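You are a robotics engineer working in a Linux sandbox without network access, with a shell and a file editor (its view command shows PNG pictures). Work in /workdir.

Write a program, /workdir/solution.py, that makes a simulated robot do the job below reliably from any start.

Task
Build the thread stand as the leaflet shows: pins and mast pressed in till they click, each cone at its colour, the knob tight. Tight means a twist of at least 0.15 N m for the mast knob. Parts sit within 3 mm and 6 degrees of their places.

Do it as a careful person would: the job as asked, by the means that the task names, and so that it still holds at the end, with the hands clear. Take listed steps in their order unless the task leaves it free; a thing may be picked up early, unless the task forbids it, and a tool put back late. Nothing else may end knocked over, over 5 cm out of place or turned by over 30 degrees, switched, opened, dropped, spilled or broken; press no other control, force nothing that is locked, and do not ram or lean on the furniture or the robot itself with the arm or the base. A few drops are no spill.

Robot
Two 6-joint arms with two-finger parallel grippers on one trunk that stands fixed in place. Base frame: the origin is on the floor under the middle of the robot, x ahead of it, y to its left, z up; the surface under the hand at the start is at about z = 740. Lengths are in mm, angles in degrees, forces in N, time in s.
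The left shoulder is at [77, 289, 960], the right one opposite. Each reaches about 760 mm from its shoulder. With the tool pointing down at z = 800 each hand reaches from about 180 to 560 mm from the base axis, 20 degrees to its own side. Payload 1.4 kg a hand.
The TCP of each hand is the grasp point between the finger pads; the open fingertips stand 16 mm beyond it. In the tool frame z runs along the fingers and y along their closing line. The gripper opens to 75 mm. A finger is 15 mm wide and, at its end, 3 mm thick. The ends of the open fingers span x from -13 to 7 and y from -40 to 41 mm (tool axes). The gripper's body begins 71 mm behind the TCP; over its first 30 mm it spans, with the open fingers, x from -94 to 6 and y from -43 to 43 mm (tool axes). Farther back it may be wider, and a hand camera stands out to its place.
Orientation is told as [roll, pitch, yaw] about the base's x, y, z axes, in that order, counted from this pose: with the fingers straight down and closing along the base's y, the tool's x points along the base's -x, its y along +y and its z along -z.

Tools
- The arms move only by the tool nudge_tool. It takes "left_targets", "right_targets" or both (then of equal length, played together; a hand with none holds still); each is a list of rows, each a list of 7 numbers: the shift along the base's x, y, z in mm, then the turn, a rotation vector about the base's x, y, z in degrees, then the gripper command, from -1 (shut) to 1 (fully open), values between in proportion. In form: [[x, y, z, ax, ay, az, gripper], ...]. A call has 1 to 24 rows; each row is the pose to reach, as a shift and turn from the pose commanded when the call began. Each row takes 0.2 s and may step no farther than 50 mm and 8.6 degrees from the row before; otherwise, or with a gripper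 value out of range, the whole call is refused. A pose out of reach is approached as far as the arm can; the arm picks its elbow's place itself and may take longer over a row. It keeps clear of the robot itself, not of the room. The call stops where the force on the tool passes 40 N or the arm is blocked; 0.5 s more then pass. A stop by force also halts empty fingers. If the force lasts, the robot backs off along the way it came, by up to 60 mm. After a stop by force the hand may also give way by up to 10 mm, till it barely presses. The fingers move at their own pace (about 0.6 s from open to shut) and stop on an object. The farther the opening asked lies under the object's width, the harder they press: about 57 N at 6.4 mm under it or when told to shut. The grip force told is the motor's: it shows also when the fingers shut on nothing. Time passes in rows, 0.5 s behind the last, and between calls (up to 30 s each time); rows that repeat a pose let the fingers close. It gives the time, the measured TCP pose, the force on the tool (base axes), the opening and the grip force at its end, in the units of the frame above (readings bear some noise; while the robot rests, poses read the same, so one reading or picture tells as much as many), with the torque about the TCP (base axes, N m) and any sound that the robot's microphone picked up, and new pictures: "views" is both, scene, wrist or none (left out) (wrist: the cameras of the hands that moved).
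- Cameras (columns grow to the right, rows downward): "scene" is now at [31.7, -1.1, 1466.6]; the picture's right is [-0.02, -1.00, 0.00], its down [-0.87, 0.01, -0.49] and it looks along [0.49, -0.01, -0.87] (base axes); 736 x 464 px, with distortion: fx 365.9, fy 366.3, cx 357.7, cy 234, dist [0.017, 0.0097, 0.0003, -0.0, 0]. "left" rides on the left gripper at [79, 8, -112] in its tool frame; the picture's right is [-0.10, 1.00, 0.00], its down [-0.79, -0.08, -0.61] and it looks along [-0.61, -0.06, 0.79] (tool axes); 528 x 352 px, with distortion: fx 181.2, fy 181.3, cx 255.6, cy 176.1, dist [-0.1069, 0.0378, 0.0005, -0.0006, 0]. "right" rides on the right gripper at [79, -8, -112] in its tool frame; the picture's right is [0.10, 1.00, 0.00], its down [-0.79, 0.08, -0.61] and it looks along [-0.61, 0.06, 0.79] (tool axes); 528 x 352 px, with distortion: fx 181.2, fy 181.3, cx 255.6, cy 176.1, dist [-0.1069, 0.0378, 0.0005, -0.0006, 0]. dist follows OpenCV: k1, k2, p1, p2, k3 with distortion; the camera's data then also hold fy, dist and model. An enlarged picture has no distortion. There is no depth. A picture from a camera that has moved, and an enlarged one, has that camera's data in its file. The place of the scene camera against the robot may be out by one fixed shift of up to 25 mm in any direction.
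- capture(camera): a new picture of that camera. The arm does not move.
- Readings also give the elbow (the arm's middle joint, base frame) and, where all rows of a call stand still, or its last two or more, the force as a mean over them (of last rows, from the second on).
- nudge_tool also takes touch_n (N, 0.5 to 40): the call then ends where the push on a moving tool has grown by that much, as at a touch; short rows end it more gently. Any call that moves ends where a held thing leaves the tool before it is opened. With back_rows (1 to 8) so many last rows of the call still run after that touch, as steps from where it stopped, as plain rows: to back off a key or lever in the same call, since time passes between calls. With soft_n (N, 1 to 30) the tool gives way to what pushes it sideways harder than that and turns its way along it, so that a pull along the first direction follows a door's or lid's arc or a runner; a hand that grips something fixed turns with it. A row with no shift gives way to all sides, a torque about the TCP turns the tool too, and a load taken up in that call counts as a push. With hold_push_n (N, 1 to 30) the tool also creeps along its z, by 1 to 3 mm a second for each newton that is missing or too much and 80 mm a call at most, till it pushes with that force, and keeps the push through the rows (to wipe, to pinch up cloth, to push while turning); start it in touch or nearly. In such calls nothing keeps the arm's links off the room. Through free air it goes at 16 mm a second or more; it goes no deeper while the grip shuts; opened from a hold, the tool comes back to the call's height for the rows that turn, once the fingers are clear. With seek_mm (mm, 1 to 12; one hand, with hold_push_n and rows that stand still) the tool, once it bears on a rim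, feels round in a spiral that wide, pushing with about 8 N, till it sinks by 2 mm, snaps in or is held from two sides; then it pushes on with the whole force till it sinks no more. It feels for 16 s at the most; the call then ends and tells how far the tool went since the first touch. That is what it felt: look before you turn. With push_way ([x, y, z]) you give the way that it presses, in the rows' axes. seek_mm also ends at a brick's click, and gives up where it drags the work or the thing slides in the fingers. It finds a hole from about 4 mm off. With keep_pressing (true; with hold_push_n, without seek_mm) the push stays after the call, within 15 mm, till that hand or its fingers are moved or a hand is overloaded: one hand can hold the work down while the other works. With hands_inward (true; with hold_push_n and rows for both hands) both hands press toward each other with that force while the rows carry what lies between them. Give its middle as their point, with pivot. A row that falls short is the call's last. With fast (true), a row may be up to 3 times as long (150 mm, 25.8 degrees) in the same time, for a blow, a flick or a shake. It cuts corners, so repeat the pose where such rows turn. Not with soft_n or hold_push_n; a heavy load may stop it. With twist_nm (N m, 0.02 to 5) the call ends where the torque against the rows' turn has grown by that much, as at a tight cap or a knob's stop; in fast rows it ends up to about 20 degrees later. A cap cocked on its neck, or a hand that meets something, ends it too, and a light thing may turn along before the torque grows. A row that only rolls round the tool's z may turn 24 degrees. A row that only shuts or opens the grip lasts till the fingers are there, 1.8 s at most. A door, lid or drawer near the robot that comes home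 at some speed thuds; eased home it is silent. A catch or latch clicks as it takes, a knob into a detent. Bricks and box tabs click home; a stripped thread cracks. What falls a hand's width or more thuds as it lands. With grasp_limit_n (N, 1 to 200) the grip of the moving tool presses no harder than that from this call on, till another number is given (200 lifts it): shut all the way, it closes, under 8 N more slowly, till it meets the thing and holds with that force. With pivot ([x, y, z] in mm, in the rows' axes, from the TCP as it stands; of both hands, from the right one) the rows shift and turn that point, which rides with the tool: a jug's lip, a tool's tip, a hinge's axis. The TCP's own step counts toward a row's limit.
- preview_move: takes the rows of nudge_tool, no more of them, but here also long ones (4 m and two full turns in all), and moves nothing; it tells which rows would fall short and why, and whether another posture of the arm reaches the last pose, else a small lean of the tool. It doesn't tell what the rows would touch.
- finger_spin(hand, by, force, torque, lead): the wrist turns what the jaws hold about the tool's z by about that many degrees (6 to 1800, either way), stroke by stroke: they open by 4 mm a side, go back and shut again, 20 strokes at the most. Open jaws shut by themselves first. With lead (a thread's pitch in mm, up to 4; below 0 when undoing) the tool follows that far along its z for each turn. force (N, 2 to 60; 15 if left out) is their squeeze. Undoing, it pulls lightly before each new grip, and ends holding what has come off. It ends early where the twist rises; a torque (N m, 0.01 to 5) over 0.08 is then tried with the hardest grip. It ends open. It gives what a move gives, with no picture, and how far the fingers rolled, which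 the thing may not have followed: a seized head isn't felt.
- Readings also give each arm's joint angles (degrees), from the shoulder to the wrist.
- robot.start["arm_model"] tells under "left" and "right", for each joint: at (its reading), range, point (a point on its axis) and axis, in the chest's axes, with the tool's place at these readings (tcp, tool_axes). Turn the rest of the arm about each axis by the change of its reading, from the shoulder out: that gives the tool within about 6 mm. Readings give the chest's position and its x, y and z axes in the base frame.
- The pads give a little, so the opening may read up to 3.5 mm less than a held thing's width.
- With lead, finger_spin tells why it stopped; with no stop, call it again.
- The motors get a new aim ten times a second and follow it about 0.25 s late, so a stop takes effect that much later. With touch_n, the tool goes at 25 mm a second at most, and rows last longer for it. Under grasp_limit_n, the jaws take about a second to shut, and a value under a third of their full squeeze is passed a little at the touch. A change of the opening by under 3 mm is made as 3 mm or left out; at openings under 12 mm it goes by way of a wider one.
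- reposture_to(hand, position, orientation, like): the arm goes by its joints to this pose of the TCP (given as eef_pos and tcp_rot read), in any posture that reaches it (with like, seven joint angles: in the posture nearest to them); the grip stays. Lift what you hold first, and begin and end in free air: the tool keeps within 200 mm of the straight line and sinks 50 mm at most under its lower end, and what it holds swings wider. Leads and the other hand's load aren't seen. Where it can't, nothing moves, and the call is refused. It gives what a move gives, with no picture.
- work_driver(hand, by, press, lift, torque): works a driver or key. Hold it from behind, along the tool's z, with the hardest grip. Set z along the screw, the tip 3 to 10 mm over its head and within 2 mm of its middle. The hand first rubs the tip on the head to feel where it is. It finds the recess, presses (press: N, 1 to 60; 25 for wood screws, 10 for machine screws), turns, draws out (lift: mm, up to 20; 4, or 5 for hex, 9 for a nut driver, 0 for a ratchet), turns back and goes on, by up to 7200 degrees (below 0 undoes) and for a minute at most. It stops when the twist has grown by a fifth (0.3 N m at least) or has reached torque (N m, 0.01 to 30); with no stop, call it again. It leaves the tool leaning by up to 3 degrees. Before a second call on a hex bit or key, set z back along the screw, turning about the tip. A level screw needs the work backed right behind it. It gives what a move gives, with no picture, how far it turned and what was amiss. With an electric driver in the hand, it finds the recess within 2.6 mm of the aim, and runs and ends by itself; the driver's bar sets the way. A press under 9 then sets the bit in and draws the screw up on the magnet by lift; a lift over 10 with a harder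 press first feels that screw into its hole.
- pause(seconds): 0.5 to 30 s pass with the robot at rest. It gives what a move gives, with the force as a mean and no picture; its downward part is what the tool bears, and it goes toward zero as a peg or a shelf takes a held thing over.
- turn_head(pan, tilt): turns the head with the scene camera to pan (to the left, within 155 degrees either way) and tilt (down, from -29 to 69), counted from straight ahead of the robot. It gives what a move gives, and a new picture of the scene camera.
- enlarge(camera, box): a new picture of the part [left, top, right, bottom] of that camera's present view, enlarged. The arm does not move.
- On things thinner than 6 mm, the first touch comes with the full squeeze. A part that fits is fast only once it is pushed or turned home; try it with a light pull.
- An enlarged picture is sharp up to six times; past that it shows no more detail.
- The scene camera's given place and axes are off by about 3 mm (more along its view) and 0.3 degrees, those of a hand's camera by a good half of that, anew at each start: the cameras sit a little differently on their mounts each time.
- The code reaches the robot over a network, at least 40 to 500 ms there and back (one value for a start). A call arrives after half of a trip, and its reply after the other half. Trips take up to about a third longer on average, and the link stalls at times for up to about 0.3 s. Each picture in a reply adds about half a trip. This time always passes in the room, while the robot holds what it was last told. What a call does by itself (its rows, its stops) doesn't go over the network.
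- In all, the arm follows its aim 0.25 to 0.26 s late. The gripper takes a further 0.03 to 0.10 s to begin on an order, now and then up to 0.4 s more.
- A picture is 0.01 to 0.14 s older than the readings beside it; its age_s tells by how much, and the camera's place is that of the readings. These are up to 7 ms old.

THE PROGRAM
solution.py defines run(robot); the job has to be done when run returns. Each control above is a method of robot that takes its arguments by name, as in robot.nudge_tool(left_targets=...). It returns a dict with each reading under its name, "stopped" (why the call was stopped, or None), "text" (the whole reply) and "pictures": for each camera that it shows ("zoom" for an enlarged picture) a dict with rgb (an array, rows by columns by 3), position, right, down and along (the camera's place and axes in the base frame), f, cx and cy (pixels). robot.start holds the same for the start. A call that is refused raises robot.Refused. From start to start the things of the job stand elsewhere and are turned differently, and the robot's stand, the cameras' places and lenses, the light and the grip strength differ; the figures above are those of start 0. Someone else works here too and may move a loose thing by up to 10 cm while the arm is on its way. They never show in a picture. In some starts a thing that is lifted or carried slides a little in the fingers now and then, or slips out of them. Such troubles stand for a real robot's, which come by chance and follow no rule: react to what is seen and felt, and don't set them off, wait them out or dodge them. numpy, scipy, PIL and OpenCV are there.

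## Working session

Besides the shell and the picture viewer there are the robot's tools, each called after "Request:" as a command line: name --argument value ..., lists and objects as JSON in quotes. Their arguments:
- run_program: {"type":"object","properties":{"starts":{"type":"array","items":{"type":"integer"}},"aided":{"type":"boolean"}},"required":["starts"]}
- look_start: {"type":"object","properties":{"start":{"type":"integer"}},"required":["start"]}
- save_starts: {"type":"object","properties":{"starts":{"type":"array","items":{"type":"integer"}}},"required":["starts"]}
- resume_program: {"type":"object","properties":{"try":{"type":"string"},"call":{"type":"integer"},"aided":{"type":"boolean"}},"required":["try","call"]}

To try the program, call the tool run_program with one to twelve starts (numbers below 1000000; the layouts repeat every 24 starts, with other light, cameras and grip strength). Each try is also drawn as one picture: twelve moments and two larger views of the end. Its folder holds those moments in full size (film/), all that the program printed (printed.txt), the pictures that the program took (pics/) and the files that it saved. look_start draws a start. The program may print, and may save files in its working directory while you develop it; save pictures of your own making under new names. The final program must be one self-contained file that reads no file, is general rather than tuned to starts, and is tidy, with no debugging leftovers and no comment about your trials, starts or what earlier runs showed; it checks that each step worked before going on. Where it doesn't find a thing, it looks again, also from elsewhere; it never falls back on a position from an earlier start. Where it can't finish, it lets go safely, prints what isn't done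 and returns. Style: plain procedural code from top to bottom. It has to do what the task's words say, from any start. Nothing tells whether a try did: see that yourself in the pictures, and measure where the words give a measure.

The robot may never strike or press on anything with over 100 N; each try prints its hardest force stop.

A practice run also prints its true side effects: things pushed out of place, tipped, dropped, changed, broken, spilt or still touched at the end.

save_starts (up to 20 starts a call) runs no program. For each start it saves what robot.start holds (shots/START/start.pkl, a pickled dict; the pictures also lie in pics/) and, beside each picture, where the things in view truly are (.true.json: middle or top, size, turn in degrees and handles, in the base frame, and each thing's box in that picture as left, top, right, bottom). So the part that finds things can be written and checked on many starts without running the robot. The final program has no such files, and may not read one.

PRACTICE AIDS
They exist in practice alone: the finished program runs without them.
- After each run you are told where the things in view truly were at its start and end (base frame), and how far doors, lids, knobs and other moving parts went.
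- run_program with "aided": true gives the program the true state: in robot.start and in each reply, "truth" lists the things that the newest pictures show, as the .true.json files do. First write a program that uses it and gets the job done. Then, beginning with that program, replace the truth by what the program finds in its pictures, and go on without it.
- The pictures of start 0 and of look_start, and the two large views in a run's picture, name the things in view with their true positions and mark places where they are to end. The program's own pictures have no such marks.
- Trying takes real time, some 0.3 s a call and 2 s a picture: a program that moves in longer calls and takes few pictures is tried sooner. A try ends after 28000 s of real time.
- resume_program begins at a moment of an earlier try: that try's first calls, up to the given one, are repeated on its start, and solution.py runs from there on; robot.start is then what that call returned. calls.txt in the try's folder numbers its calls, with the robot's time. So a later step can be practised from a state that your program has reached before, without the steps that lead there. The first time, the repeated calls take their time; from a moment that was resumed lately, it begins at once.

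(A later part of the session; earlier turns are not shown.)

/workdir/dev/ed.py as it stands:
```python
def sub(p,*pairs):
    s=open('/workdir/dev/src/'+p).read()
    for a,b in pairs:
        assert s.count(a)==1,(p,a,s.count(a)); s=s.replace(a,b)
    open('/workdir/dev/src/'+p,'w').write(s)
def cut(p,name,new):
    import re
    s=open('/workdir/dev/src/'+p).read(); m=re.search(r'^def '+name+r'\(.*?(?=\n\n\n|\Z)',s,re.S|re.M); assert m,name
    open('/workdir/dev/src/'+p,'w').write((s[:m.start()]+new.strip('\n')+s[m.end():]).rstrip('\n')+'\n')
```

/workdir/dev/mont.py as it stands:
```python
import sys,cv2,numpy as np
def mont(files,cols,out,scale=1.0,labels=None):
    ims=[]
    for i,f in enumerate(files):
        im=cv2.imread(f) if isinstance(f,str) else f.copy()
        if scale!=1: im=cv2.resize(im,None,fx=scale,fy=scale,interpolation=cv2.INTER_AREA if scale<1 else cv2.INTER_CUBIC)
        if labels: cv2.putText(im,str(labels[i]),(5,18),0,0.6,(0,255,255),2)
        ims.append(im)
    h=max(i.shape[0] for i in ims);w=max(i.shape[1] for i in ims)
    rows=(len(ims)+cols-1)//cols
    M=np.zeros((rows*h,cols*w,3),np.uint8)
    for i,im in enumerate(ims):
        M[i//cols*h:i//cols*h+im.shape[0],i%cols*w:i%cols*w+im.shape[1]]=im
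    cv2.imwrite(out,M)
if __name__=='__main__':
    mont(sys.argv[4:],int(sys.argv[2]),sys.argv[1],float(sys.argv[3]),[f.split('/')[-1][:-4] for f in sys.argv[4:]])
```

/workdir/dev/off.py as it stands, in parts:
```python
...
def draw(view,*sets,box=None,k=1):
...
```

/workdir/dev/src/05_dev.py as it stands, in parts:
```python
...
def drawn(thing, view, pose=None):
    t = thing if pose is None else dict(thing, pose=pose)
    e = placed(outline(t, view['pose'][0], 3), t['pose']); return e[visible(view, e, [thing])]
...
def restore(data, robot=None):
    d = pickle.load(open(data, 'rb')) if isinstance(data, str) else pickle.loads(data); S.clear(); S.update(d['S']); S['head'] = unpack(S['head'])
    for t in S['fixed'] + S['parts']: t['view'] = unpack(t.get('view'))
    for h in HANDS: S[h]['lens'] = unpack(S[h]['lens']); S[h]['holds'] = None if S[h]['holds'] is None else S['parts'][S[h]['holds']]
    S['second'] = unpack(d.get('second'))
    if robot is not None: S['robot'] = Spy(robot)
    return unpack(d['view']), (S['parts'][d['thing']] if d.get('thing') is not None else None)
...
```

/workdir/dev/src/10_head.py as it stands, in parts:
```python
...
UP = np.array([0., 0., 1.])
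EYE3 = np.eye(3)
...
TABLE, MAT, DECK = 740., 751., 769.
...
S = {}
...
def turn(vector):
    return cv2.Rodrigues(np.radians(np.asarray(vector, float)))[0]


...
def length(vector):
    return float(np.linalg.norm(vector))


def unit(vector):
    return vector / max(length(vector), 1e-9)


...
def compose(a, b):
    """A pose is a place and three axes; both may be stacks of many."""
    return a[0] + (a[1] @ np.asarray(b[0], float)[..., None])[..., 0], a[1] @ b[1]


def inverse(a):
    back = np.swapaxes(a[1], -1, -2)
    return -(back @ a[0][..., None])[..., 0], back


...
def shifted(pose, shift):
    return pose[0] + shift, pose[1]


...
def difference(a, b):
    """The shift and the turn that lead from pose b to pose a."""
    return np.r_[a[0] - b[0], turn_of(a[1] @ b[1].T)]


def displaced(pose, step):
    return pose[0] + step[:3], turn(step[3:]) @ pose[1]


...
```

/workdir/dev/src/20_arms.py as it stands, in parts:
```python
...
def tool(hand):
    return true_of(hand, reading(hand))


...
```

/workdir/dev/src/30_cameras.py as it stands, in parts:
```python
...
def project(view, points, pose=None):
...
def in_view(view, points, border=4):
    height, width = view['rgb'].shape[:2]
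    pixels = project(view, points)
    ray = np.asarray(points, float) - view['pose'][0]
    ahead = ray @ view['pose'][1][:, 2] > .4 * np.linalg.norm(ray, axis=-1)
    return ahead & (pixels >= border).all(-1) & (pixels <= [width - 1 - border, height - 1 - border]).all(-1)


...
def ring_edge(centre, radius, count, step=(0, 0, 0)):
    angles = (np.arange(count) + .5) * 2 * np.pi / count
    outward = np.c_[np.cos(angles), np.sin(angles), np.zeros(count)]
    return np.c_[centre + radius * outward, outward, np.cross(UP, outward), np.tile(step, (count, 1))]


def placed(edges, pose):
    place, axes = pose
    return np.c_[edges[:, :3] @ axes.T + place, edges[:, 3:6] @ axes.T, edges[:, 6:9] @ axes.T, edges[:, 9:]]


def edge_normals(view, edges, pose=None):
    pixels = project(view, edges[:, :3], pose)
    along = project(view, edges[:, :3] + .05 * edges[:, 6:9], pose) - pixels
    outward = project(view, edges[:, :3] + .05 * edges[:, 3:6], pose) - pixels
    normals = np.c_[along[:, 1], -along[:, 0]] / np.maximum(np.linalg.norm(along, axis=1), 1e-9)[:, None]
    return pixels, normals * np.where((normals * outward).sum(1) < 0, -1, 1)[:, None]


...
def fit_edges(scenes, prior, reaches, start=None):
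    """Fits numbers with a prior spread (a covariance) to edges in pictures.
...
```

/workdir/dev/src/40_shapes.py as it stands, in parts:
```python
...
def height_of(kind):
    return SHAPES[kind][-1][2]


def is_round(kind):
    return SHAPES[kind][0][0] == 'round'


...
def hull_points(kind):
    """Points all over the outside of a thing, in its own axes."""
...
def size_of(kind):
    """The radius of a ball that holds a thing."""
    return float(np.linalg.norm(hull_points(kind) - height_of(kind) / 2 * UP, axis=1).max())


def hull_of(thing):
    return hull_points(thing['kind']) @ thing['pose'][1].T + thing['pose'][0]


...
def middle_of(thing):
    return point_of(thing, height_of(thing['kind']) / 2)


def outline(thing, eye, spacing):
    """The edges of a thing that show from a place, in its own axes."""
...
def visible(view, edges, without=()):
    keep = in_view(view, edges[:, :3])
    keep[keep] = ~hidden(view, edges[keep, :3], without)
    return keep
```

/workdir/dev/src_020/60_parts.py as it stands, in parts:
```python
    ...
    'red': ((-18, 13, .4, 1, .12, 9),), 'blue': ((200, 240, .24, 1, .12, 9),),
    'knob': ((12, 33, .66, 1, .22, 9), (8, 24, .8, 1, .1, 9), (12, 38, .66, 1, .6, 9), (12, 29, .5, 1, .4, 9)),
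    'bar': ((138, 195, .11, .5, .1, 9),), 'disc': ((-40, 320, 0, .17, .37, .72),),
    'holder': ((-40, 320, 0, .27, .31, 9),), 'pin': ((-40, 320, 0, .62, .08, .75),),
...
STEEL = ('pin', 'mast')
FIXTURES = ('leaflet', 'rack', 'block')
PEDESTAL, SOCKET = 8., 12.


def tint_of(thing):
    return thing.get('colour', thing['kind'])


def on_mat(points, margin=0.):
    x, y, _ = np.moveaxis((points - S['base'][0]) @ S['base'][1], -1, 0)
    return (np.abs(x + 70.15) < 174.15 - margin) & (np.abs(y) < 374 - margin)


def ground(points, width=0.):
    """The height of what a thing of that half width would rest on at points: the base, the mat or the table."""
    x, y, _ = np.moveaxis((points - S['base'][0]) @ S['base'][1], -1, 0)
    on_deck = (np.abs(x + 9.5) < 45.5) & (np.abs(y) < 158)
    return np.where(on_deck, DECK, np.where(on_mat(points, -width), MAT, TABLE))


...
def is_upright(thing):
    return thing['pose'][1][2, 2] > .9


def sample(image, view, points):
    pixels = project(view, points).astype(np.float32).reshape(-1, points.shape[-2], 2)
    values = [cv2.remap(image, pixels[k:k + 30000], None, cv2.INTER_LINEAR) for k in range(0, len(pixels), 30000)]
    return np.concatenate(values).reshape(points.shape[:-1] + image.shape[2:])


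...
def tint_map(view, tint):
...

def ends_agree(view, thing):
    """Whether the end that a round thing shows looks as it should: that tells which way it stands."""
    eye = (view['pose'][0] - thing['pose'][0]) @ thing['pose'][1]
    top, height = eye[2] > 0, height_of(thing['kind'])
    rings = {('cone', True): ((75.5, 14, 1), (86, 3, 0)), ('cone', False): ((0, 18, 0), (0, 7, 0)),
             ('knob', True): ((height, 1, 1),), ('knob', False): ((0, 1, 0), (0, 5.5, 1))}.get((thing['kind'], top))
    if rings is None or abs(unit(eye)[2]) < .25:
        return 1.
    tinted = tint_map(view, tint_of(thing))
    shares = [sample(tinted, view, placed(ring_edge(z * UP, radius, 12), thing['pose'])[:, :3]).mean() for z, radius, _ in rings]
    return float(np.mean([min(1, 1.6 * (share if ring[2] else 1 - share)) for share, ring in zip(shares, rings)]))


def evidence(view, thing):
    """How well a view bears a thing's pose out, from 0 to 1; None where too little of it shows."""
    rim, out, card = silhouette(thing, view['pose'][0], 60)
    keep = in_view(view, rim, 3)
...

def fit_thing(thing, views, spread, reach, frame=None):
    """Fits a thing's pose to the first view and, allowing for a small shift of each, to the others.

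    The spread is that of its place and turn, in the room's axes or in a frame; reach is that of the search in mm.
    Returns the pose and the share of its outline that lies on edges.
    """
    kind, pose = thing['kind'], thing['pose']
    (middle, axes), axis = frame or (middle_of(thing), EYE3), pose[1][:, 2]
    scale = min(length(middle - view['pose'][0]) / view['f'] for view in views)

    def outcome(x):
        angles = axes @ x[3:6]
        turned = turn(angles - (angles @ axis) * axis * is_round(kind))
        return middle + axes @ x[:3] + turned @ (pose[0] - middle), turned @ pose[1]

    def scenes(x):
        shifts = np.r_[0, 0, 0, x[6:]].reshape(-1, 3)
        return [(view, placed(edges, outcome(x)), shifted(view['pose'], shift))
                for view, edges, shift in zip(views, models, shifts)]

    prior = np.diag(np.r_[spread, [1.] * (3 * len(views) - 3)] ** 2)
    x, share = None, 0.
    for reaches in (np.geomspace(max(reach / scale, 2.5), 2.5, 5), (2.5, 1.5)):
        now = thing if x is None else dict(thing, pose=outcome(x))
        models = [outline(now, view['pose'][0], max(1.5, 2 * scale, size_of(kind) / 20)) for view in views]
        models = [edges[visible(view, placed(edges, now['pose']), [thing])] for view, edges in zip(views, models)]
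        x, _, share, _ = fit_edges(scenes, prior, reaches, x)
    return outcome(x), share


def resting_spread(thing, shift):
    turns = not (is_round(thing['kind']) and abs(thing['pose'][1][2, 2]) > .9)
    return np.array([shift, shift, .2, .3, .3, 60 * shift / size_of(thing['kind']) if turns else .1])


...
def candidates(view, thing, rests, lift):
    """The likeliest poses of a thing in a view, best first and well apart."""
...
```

```bash
cd /workdir/dev; cat > e2.py <<'E'
from ed import *
cut('60_parts.py','fit_thing','''def fit_thing(thing, views, spread, reach, frame=None, plays=()):
    """Fits a thing's pose to views; plays are the covariances of the cameras' places, if these are not exact.

    The spread is that of its place and turn, in the room's axes or in a frame; reach is that of the search in mm.
    Returns the pose and the share of its outline that lies on edges.
    """
    kind, pose = thing['kind'], thing['pose']
    (middle, axes), axis = frame or (middle_of(thing), EYE3), pose[1][:, 2]
    scale = min(length(middle_of(thing) - view['pose'][0]) / view['f'] for view in views)

    def outcome(x):
        angles = axes @ x[3:6]
        turned = turn(angles - (angles @ axis) * axis * is_round(kind))
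        return middle + axes @ x[:3] + turned @ (pose[0] - middle), turned @ pose[1]

    def scenes(x):
        shifts = np.r_[x[6:], 0, 0, 0].reshape(-1, 3)
        return [(view, placed(edges, outcome(x)), shifted(view['pose'], shift))
                for view, edges, shift in zip(views, models, shifts)]

    prior = block_diag(np.diag(np.square(spread)), *plays)
    x, share = None, 0.
    for reaches in (np.geomspace(max(reach / scale, 2.5), 2.5, 5), (2.5, 1.5)):
        now = thing if x is None else dict(thing, pose=outcome(x))
        models = [outline(now, view['pose'][0], max(1.5, 2 * scale, size_of(kind) / 20)) for view in views]
        models = [edges[visible(view, placed(edges, now['pose']), [thing])] for view, edges in zip(views, models)]
        x, _, share, _ = fit_edges(scenes, prior, reaches, x)
    return outcome(x), share


def edge_scores(view, thing, slides):
    """How well a thing's outline lies on edges of a view, for each of many shifts."""
    edges = placed(outline(thing, view['pose'][0], max(2.5, size_of(thing['kind']) / 15)), thing['pose'])
    across = edge_normals(view, edges)[1] @ view['pose'][1][:, :2].T
    points = edges[:, :3] + slides[:, None]
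    inner, outer = sample(view['image'], view, points - across), sample(view['image'], view, points + across)
    contrast = np.linalg.norm(inner - outer, axis=-1) / (.04 + .1 * np.linalg.norm(inner + outer, axis=-1))
    shown = in_view(view, points) & (sample(view['blocked'], view, points) == 0)
    return np.where(shown, np.minimum(contrast, 1), .4).mean(1)


def refit(thing, views, plays, starts, slides, spread, frame=None):
    """Fits a thing that may be well off its pose, from the best of some starts with all of the slides.

    Takes the fit on as its pose if enough of its outline lies on edges of the first view; returns that share.
    """
    before, hull = thing['pose'], hull_of(thing)

    def drawback(poses):
        moved = hull_points(thing['kind'])[::3] @ poses[1].T + poses[0][..., None, :] - hull[::3]
        return .005 * np.linalg.norm(moved, axis=-1).mean(-1)

    trials = []
    for start in starts:
        scores = sum(weight * edge_scores(view, dict(thing, pose=start), slides) for view, weight in zip(views, (.75, .25)))
        scores -= drawback(shifted(start, slides))
        for _ in range(3):
            best = slides[scores.argmax()]
            trials.append((scores.max(), shifted(start, best)))
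            scores[np.linalg.norm(slides - best, axis=1) < 3.5] = -1
    fits = []
    for thing['pose'] in [before] + [pose for _, pose in sorted(trials, key=lambda trial: -trial[0])[:4]]:
        fits.append(fit_thing(thing, views, spread, 2.5, frame, plays))
    note('refit', fits, before)  #DEV
    thing['pose'] = max(fits, key=lambda fit: fit[1] - drawback(fit[0]))[0]
    share = fit_thing(thing, views[:1], (.4, .4, .4, .2, .2, .2), 0)[1]
    if share < FAIR:
        thing['pose'] = before
    return share
''')
sub('60_parts.py',("PEDESTAL, SOCKET = 8., 12.\n","PEDESTAL, SOCKET = 8., 12.\nFAIR = .42  # the least share of a thing's outline that lies on edges where it truly is\n"),
("(12, 38, .66, 1, .6, 9), (12, 29, .5, 1, .4, 9)),","(12, 38, .66, 1, .6, 9),\n             (12, 33, .6, 1, .6, 9), (12, 29, .5, 1, .4, 9)),"))
cut('60_parts.py','ends_agree','''def ends_agree(view, thing):
    """Whether the end that a cone or the knob shows looks as it should: that tells which way it stands."""
    eye = (view['pose'][0] - thing['pose'][0]) @ thing['pose'][1]
    top, height = eye[2] > 0, height_of(thing['kind'])

    def ring(image, z, radius):
        return sample(image, view, placed(ring_edge(z * UP, radius, 12), thing['pose'])[:, :3]).mean()

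    if thing['kind'] not in ('cone', 'knob') or abs(unit(eye)[2]) < .25:
        return 1.
    if thing['kind'] == 'knob':
        return float(top == (ring(view['image'], height * top, 1) > .75 * ring(view['image'], height * top, 5.5)))
    tinted = tint_map(view, tint_of(thing))
    shares = (ring(tinted, 75.5, 14), 1 - ring(tinted, height, 3)) if top else (1 - ring(tinted, 0, 18), 1 - ring(tinted, 0, 7))
    return float(np.minimum(1.6 * np.array(shares), 1).mean())
''')
cut('60_parts.py','search','''def score_fit(view, thing, spread, reach):
    """Fits a thing to a view; returns how sure the find is, from 0 to about 1, and the share that lies on edges."""
    thing['pose'], share = fit_thing(thing, [view], spread, reach)
    return (evidence(view, thing) or 0) + .4 * (share - .8) - .4 * (1 - ends_agree(view, thing)), share


def search(view, thing, rests, lift):
    """Looks for a thing all over a view; returns how sure the find is.

    A part that fits badly as it would rest on a level may lean on the edge of something.
    """
    kind, best = thing['kind'], (0., None)
    for thing['pose'] in candidates(view, thing, rests, lift):
        fixed = kind in FIXTURES or (kind in STEEL and is_upright(thing))
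        play = 8. if kind == 'leaflet' else .6 if kind in STEEL and fixed else 3.
        score, share = score_fit(view, thing, resting_spread(thing, play), 1.4 * play + 1)
        found = [(score, thing['pose'])]
        if not fixed and .3 < score and share < .55:
            level = thing['pose']
            for step in ((0, 0, 0, 0, 0, 0), *(np.r_[0, 0, 4, way * np.cross(UP, level[1][:, 2])] for way in (-7, 7))):
                thing['pose'] = displaced(level, np.array(step, float))
                found.append((score_fit(view, thing, (3, 3, 3, 6, 6, 6), 6.)[0] - .08, thing['pose']))
        note('candidate', thing, found, share)  #DEV
        best = max([best] + [entry for entry in found if entry[0] > .5], key=lambda entry: entry[0])
    thing['pose'] = best[1]
    return best[0]
''')
cut('60_parts.py','ground','''def ground(points, width=0.):
    """The height of what a thing of that half width would rest on at points: the base, the mat or the table."""
    x, y, _ = np.moveaxis((points - S['base'][0]) @ S['base'][1], -1, 0)
    on_deck = (np.abs(x + 9.5) < 45.5) & (np.abs(y) < 158)
    return np.where(on_deck, DECK, np.where(on_mat(points, -width), MAT, TABLE))
''')
E
python3 e2.py; cat > h4.py <<'E'
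from off import *
import time
def log(*a): pass
def note(*a): pass
import off; off.note=note
G=off.__dict__
def held_fit(v,t,hand):
    place,axes=tool(hand); pads=place+7*axes[:,2]
    pace=min(7.5,160/size_of(t['kind']))
    starts=[(pads+turn(k*pace*axes[:,1])@(t['pose'][0]-pads),turn(k*pace*axes[:,1])@t['pose'][1]) for k in range(-8,9)]
    slides=np.array([(x,0,z) for x in range(-14,15,2) for z in range(-14,15,2)])@axes.T
    return refit(t,[v],(),starts,slides,(2,1,2,.7,3,.7),(place,axes))
ims=[];R={}
fs=[f for r in sys.argv[1:] for f in sorted(glob.glob(f'/workdir/runs/020_start{r}/*_held.pkl'))]
for f in fs:
    v,t=restore(f); hand=v['camera']; t0=time.time(); p0=t['pose']
    p1,s1=fit_thing(t,[v],(2,1,2,.7,4,.7),4.,tool(hand)); s2=held_fit(v,t,hand); T=inverse(tool(hand))
    d=difference(compose(T,t['pose']),compose(T,p1)); R.setdefault(t['kind'],[]).append((s1,s2,time.time()-t0))
    if length(d[:3])>2.5 or abs(d[4])>4 or s2<.55:
        print(f[18:-9],t['kind'],round(s1,2),round(s2,2),d,difference(compose(T,t['pose']),compose(T,p0)))
        im=draw(v,drawn(t,v,p1),drawn(t,v)); cv2.putText(im,f[23:-9],(3,20),0,.7,(0,255,255),2); ims.append(im)
for k,r in R.items(): print(k,np.percentile(r,[0,10,50],axis=0).T.round(2).tolist())
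if ims: mont(ims[:20],5,'a.png',.6)
E
python3 h4.py 4 7 8
```

```text
start4/0147 pin 0.9 0.96 [ -2.1   0.3   6.1  -0.6 -10.1   0.3] [ -3.3  -0.2   6.3  -0.4 -10.8   0.2]
start4/0189 disc 0.42 0.84 [-3.8  0.4  2.2  0.   5.  -0. ] [-2.2 -0.4 -2.2  0.   0.7 -0. ]
start4/0192 disc 0.44 0.78 [-5.5  0.3  4.9  0.5  4.  -0.3] [-4.1  0.2  2.2  0.1  5.  -0. ]
start4/0201 disc 0.25 0.73 [-4.9  0.6  6.4  0.   8.6  0. ] [-5.3  0.6  4.1 -0.1 12.1  0.1]
start4/0222 disc 0.32 0.73 [ 3.1 -0.6  3.2  0.3 -1.2 -0.3] [ 2.5 -0.6  2.   0.1  1.2 -0.1]
start4/0225 disc 0.29 0.77 [ 1.9 -0.   1.7  0.3 -6.2 -0.3] [ 3.4 -0.3  0.8  0.2  1.3 -0.2]
start4/0569 mast 0.96 0.96 [-2.5  0.1 -0.5 -0.1 -2.1  0. ] [-0.9 -0.9 -0.4  0.  -1.  -0.1]
start4/0572 mast 0.97 0.97 [-0.3  0.   2.7  0.1 -0.7  0.1] [ 0.6 -0.1  2.9  0.1 -0.1  0.1]
start4/0606 bar 0.77 0.71 [ 1.5 -0.5 -5.2 -0.7  6.5  0.2] [-0.2  0.  -5.  -0.3  6.3  0.5]
start7/0057 pin 0.9 0.92 [-1.2  0.2  3.8 -0.2 -6.1  0.2] [-2.7 -0.2  4.1 -0.1 -7.3  0.1]
start7/0060 pin 0.84 0.92 [-3.4  0.3  3.9 -0.2 -7.4  0.3] [-2.7 -0.4  4.1 -0.2 -7.1  0.2]
start7/0101 pin 0.84 0.94 [-2.1  0.2  3.6 -0.2 -8.5  0.2] [-1.3  0.1  2.5 -0.1 -7.4  0.1]
start7/0161 pin 0.83 0.92 [ -1.4   0.4  12.6  -0.4 -12.    0.3] [ -0.3  -0.4  12.8  -0.3 -11.4   0.2]
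start7/0221 disc 0.75 0.81 [ 1.3  0.2 -2.1 -0.   0.3  0. ] [ 1.3  0.4 -2.1 -0.1  0.2  0.1]
start7/0397 holder 0.57 0.64 [-1.2  0.1  1.6  0.   6.6  0. ] [-2.6 -0.2  1.8  0.   5.5  0. ]
start7/0478 holder 0.23 0.57 [ -4.5   0.3   0.   -0.5 -19.9   0.6] [ -3.8  -0.    0.6  -0.5 -22.7   0.6]
start7/0481 holder 0.29 0.55 [ -1.4  -0.5  -0.   -0.2 -20.7   0.2] [ -3.1  -0.3   0.1  -0.4 -21.8   0.5]
start7/0634 mast 0.9 0.94 [-3.3  0.1  0.   0.1 -1.4  0.2] [-1.  -0.1 -0.2  0.2 -0.5 -0.3]
start7/0637 mast 0.89 0.97 [-7.5  0.2  0.8  0.2 -2.9  0.3] [-4.2 -0.1  0.7  0.1 -1.4  0.1]
start7/0658 mast 0.92 0.99 [-4.3  0.1  0.6 -0.2 -3.  -0. ] [ 3.   0.5 -7.6 -0.2  2.   0.2]
start8/0054 pin 0.88 0.92 [-1.2  0.2  3.9 -0.2 -3.8  0.1] [-5.3 -0.1  5.8 -0.2 -7.   0.1]
start8/0116 pin 0.94 0.96 [-0.8  0.1  2.6 -0.1 -1.9  0.1] [-3.  -0.5  3.   0.1 -3.9 -0. ]
start8/0408 holder 0.88 0.93 [-1.4  0.5  2.8  0.1 22.5  0.2] [ 0.8 -0.9  2.3  0.3 22.5 -0.2]
start8/0471 holder 0.23 0.47 [ 8.6  0.2  4.3 -0.1 27.4  0. ] [ 6.7  0.5  3.5 -0.1 24.5 -0. ]
start8/0487 holder 0.25 0.52 [ 9.2  0.2  3.1  0.4 26.2  0.3] [ 7.3  0.4  2.7  0.3 24.5  0.2]
start8/0494 holder 0.33 0.46 [ 7.6 -0.7 12.5  0.  15.4  0. ] [ 6.1 -1.  12.5  0.  15.1  0. ]
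start8/0598 holder 0.28 0.82 [ 0.6 -1.3  0.2 -0.5 -7.9 -0.6] [-1.  -0.9 -0.6 -0.5 -8.  -0.5]
start8/0605 holder 0.36 0.83 [ 0.4 -1.2 -0.2 -0.6 -8.6 -0.7] [-1.  -0.8 -1.  -0.6 -8.8 -0.7]
start8/0613 holder 0.33 0.58 [-0.4 -1.5  1.  -0.4 -8.1 -0.4] [-0.3 -1.  -0.3 -0.3 -8.8 -0.4]
pin [[0.82, 0.84, 0.91], [0.86, 0.88, 0.94], [0.12, 0.13, 0.13]]
disc [[0.25, 0.36, 0.79], [0.73, 0.76, 0.81], [0.18, 0.19, 0.2]]
holder [[0.23, 0.29, 0.92], [0.46, 0.57, 0.93], [0.11, 0.14, 0.15]]
cone [[0.58, 0.59, 0.71], [0.6, 0.61, 0.72], [0.15, 0.18, 0.2]]
mast [[0.89, 0.89, 0.92], [0.94, 0.95, 0.97], [0.18, 0.18, 0.18]]
bar [[0.77, 0.78, 0.85], [0.71, 0.74, 0.85], [0.16, 0.16, 0.16]]
knob [[0.62, 0.62, 0.65], [0.63, 0.63, 0.64], [0.2, 0.21, 0.22]]
```

View /workdir/dev/a.png

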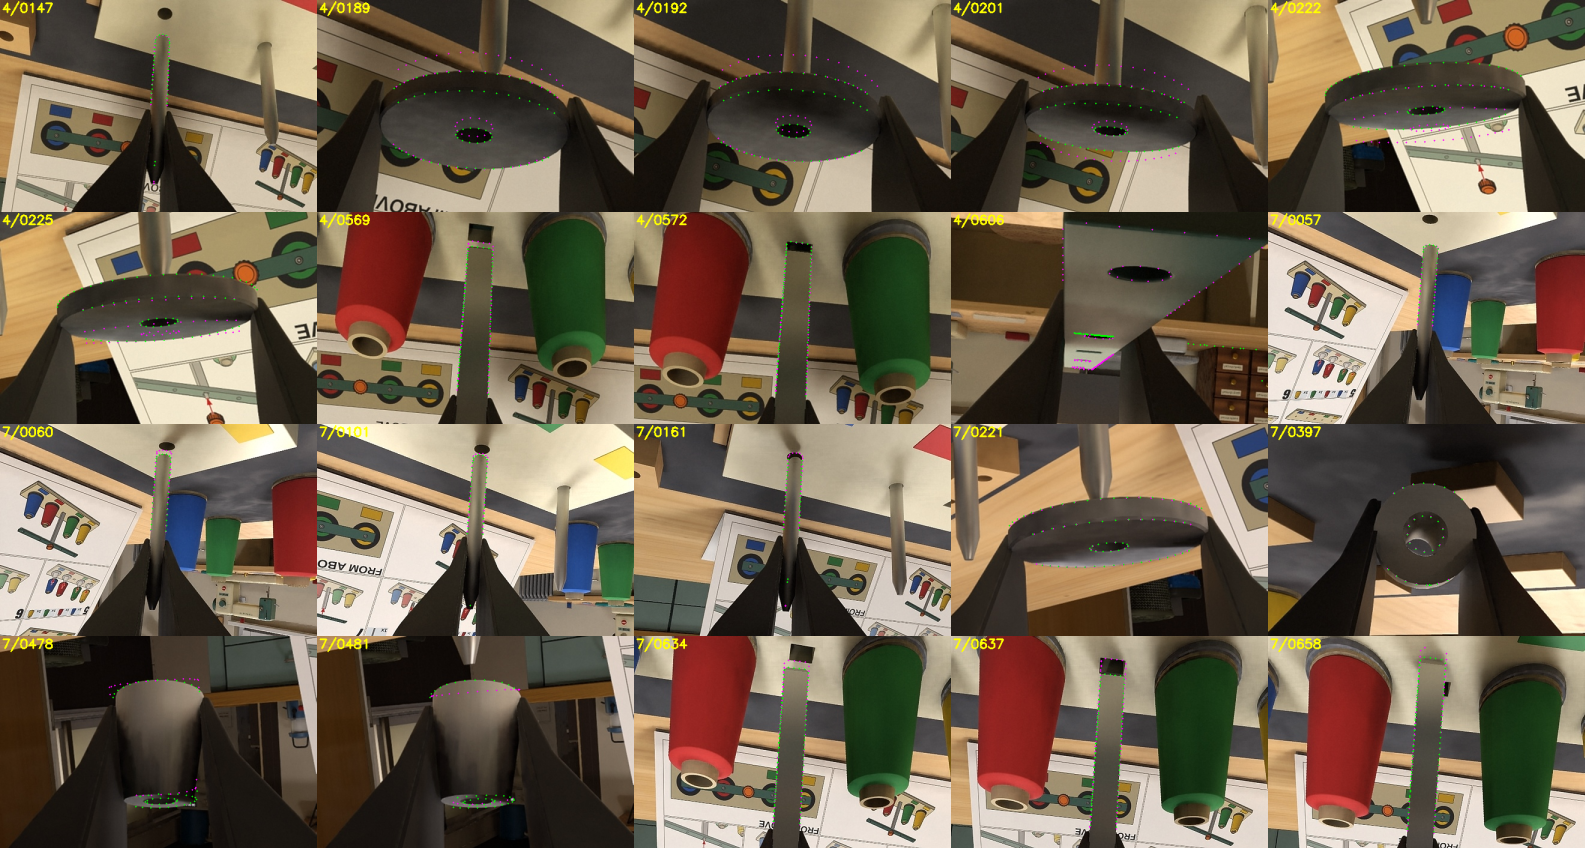

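```bash
cd /workdir/dev; cat > h5.py <<'E'
from off import *
ims=[]
for f in ['7/0057','7/0060','7/0101','7/0161','4/0147','8/0054','4/0569','4/0572','7/0634','7/0637']:
    v,t=restore(f'/workdir/runs/020_start{f}_held.pkl'); hand=v['camera']
    p,s=fit_thing(t,[v],(2,1,2,.7,4,.7),4.,tool(hand))
    c=project(v,p[0]); r=int(12*v['f']/length(p[0]-v['pose'][0])); k=300/(2*r)
    M=np.float32([[k,0,150-k*c[0]],[0,k,150-k*c[1]]]); im=cv2.warpAffine(np.ascontiguousarray(v['rgb'][:,:,::-1]),M,(300,300),flags=cv2.INTER_CUBIC)
    im=np.clip((im/255.)**.7*255,0,255).astype(np.uint8)
    for q in project(v,drawn(t,v,p)[:,:3]): cv2.circle(im,tuple(np.round(M@[*q,1]).astype(int)),1,(0,255,0),-1)
    ims.append(im)
mont(ims,5,'a.png',1)
E
python3 h5.py
```

```text
(no output)
```

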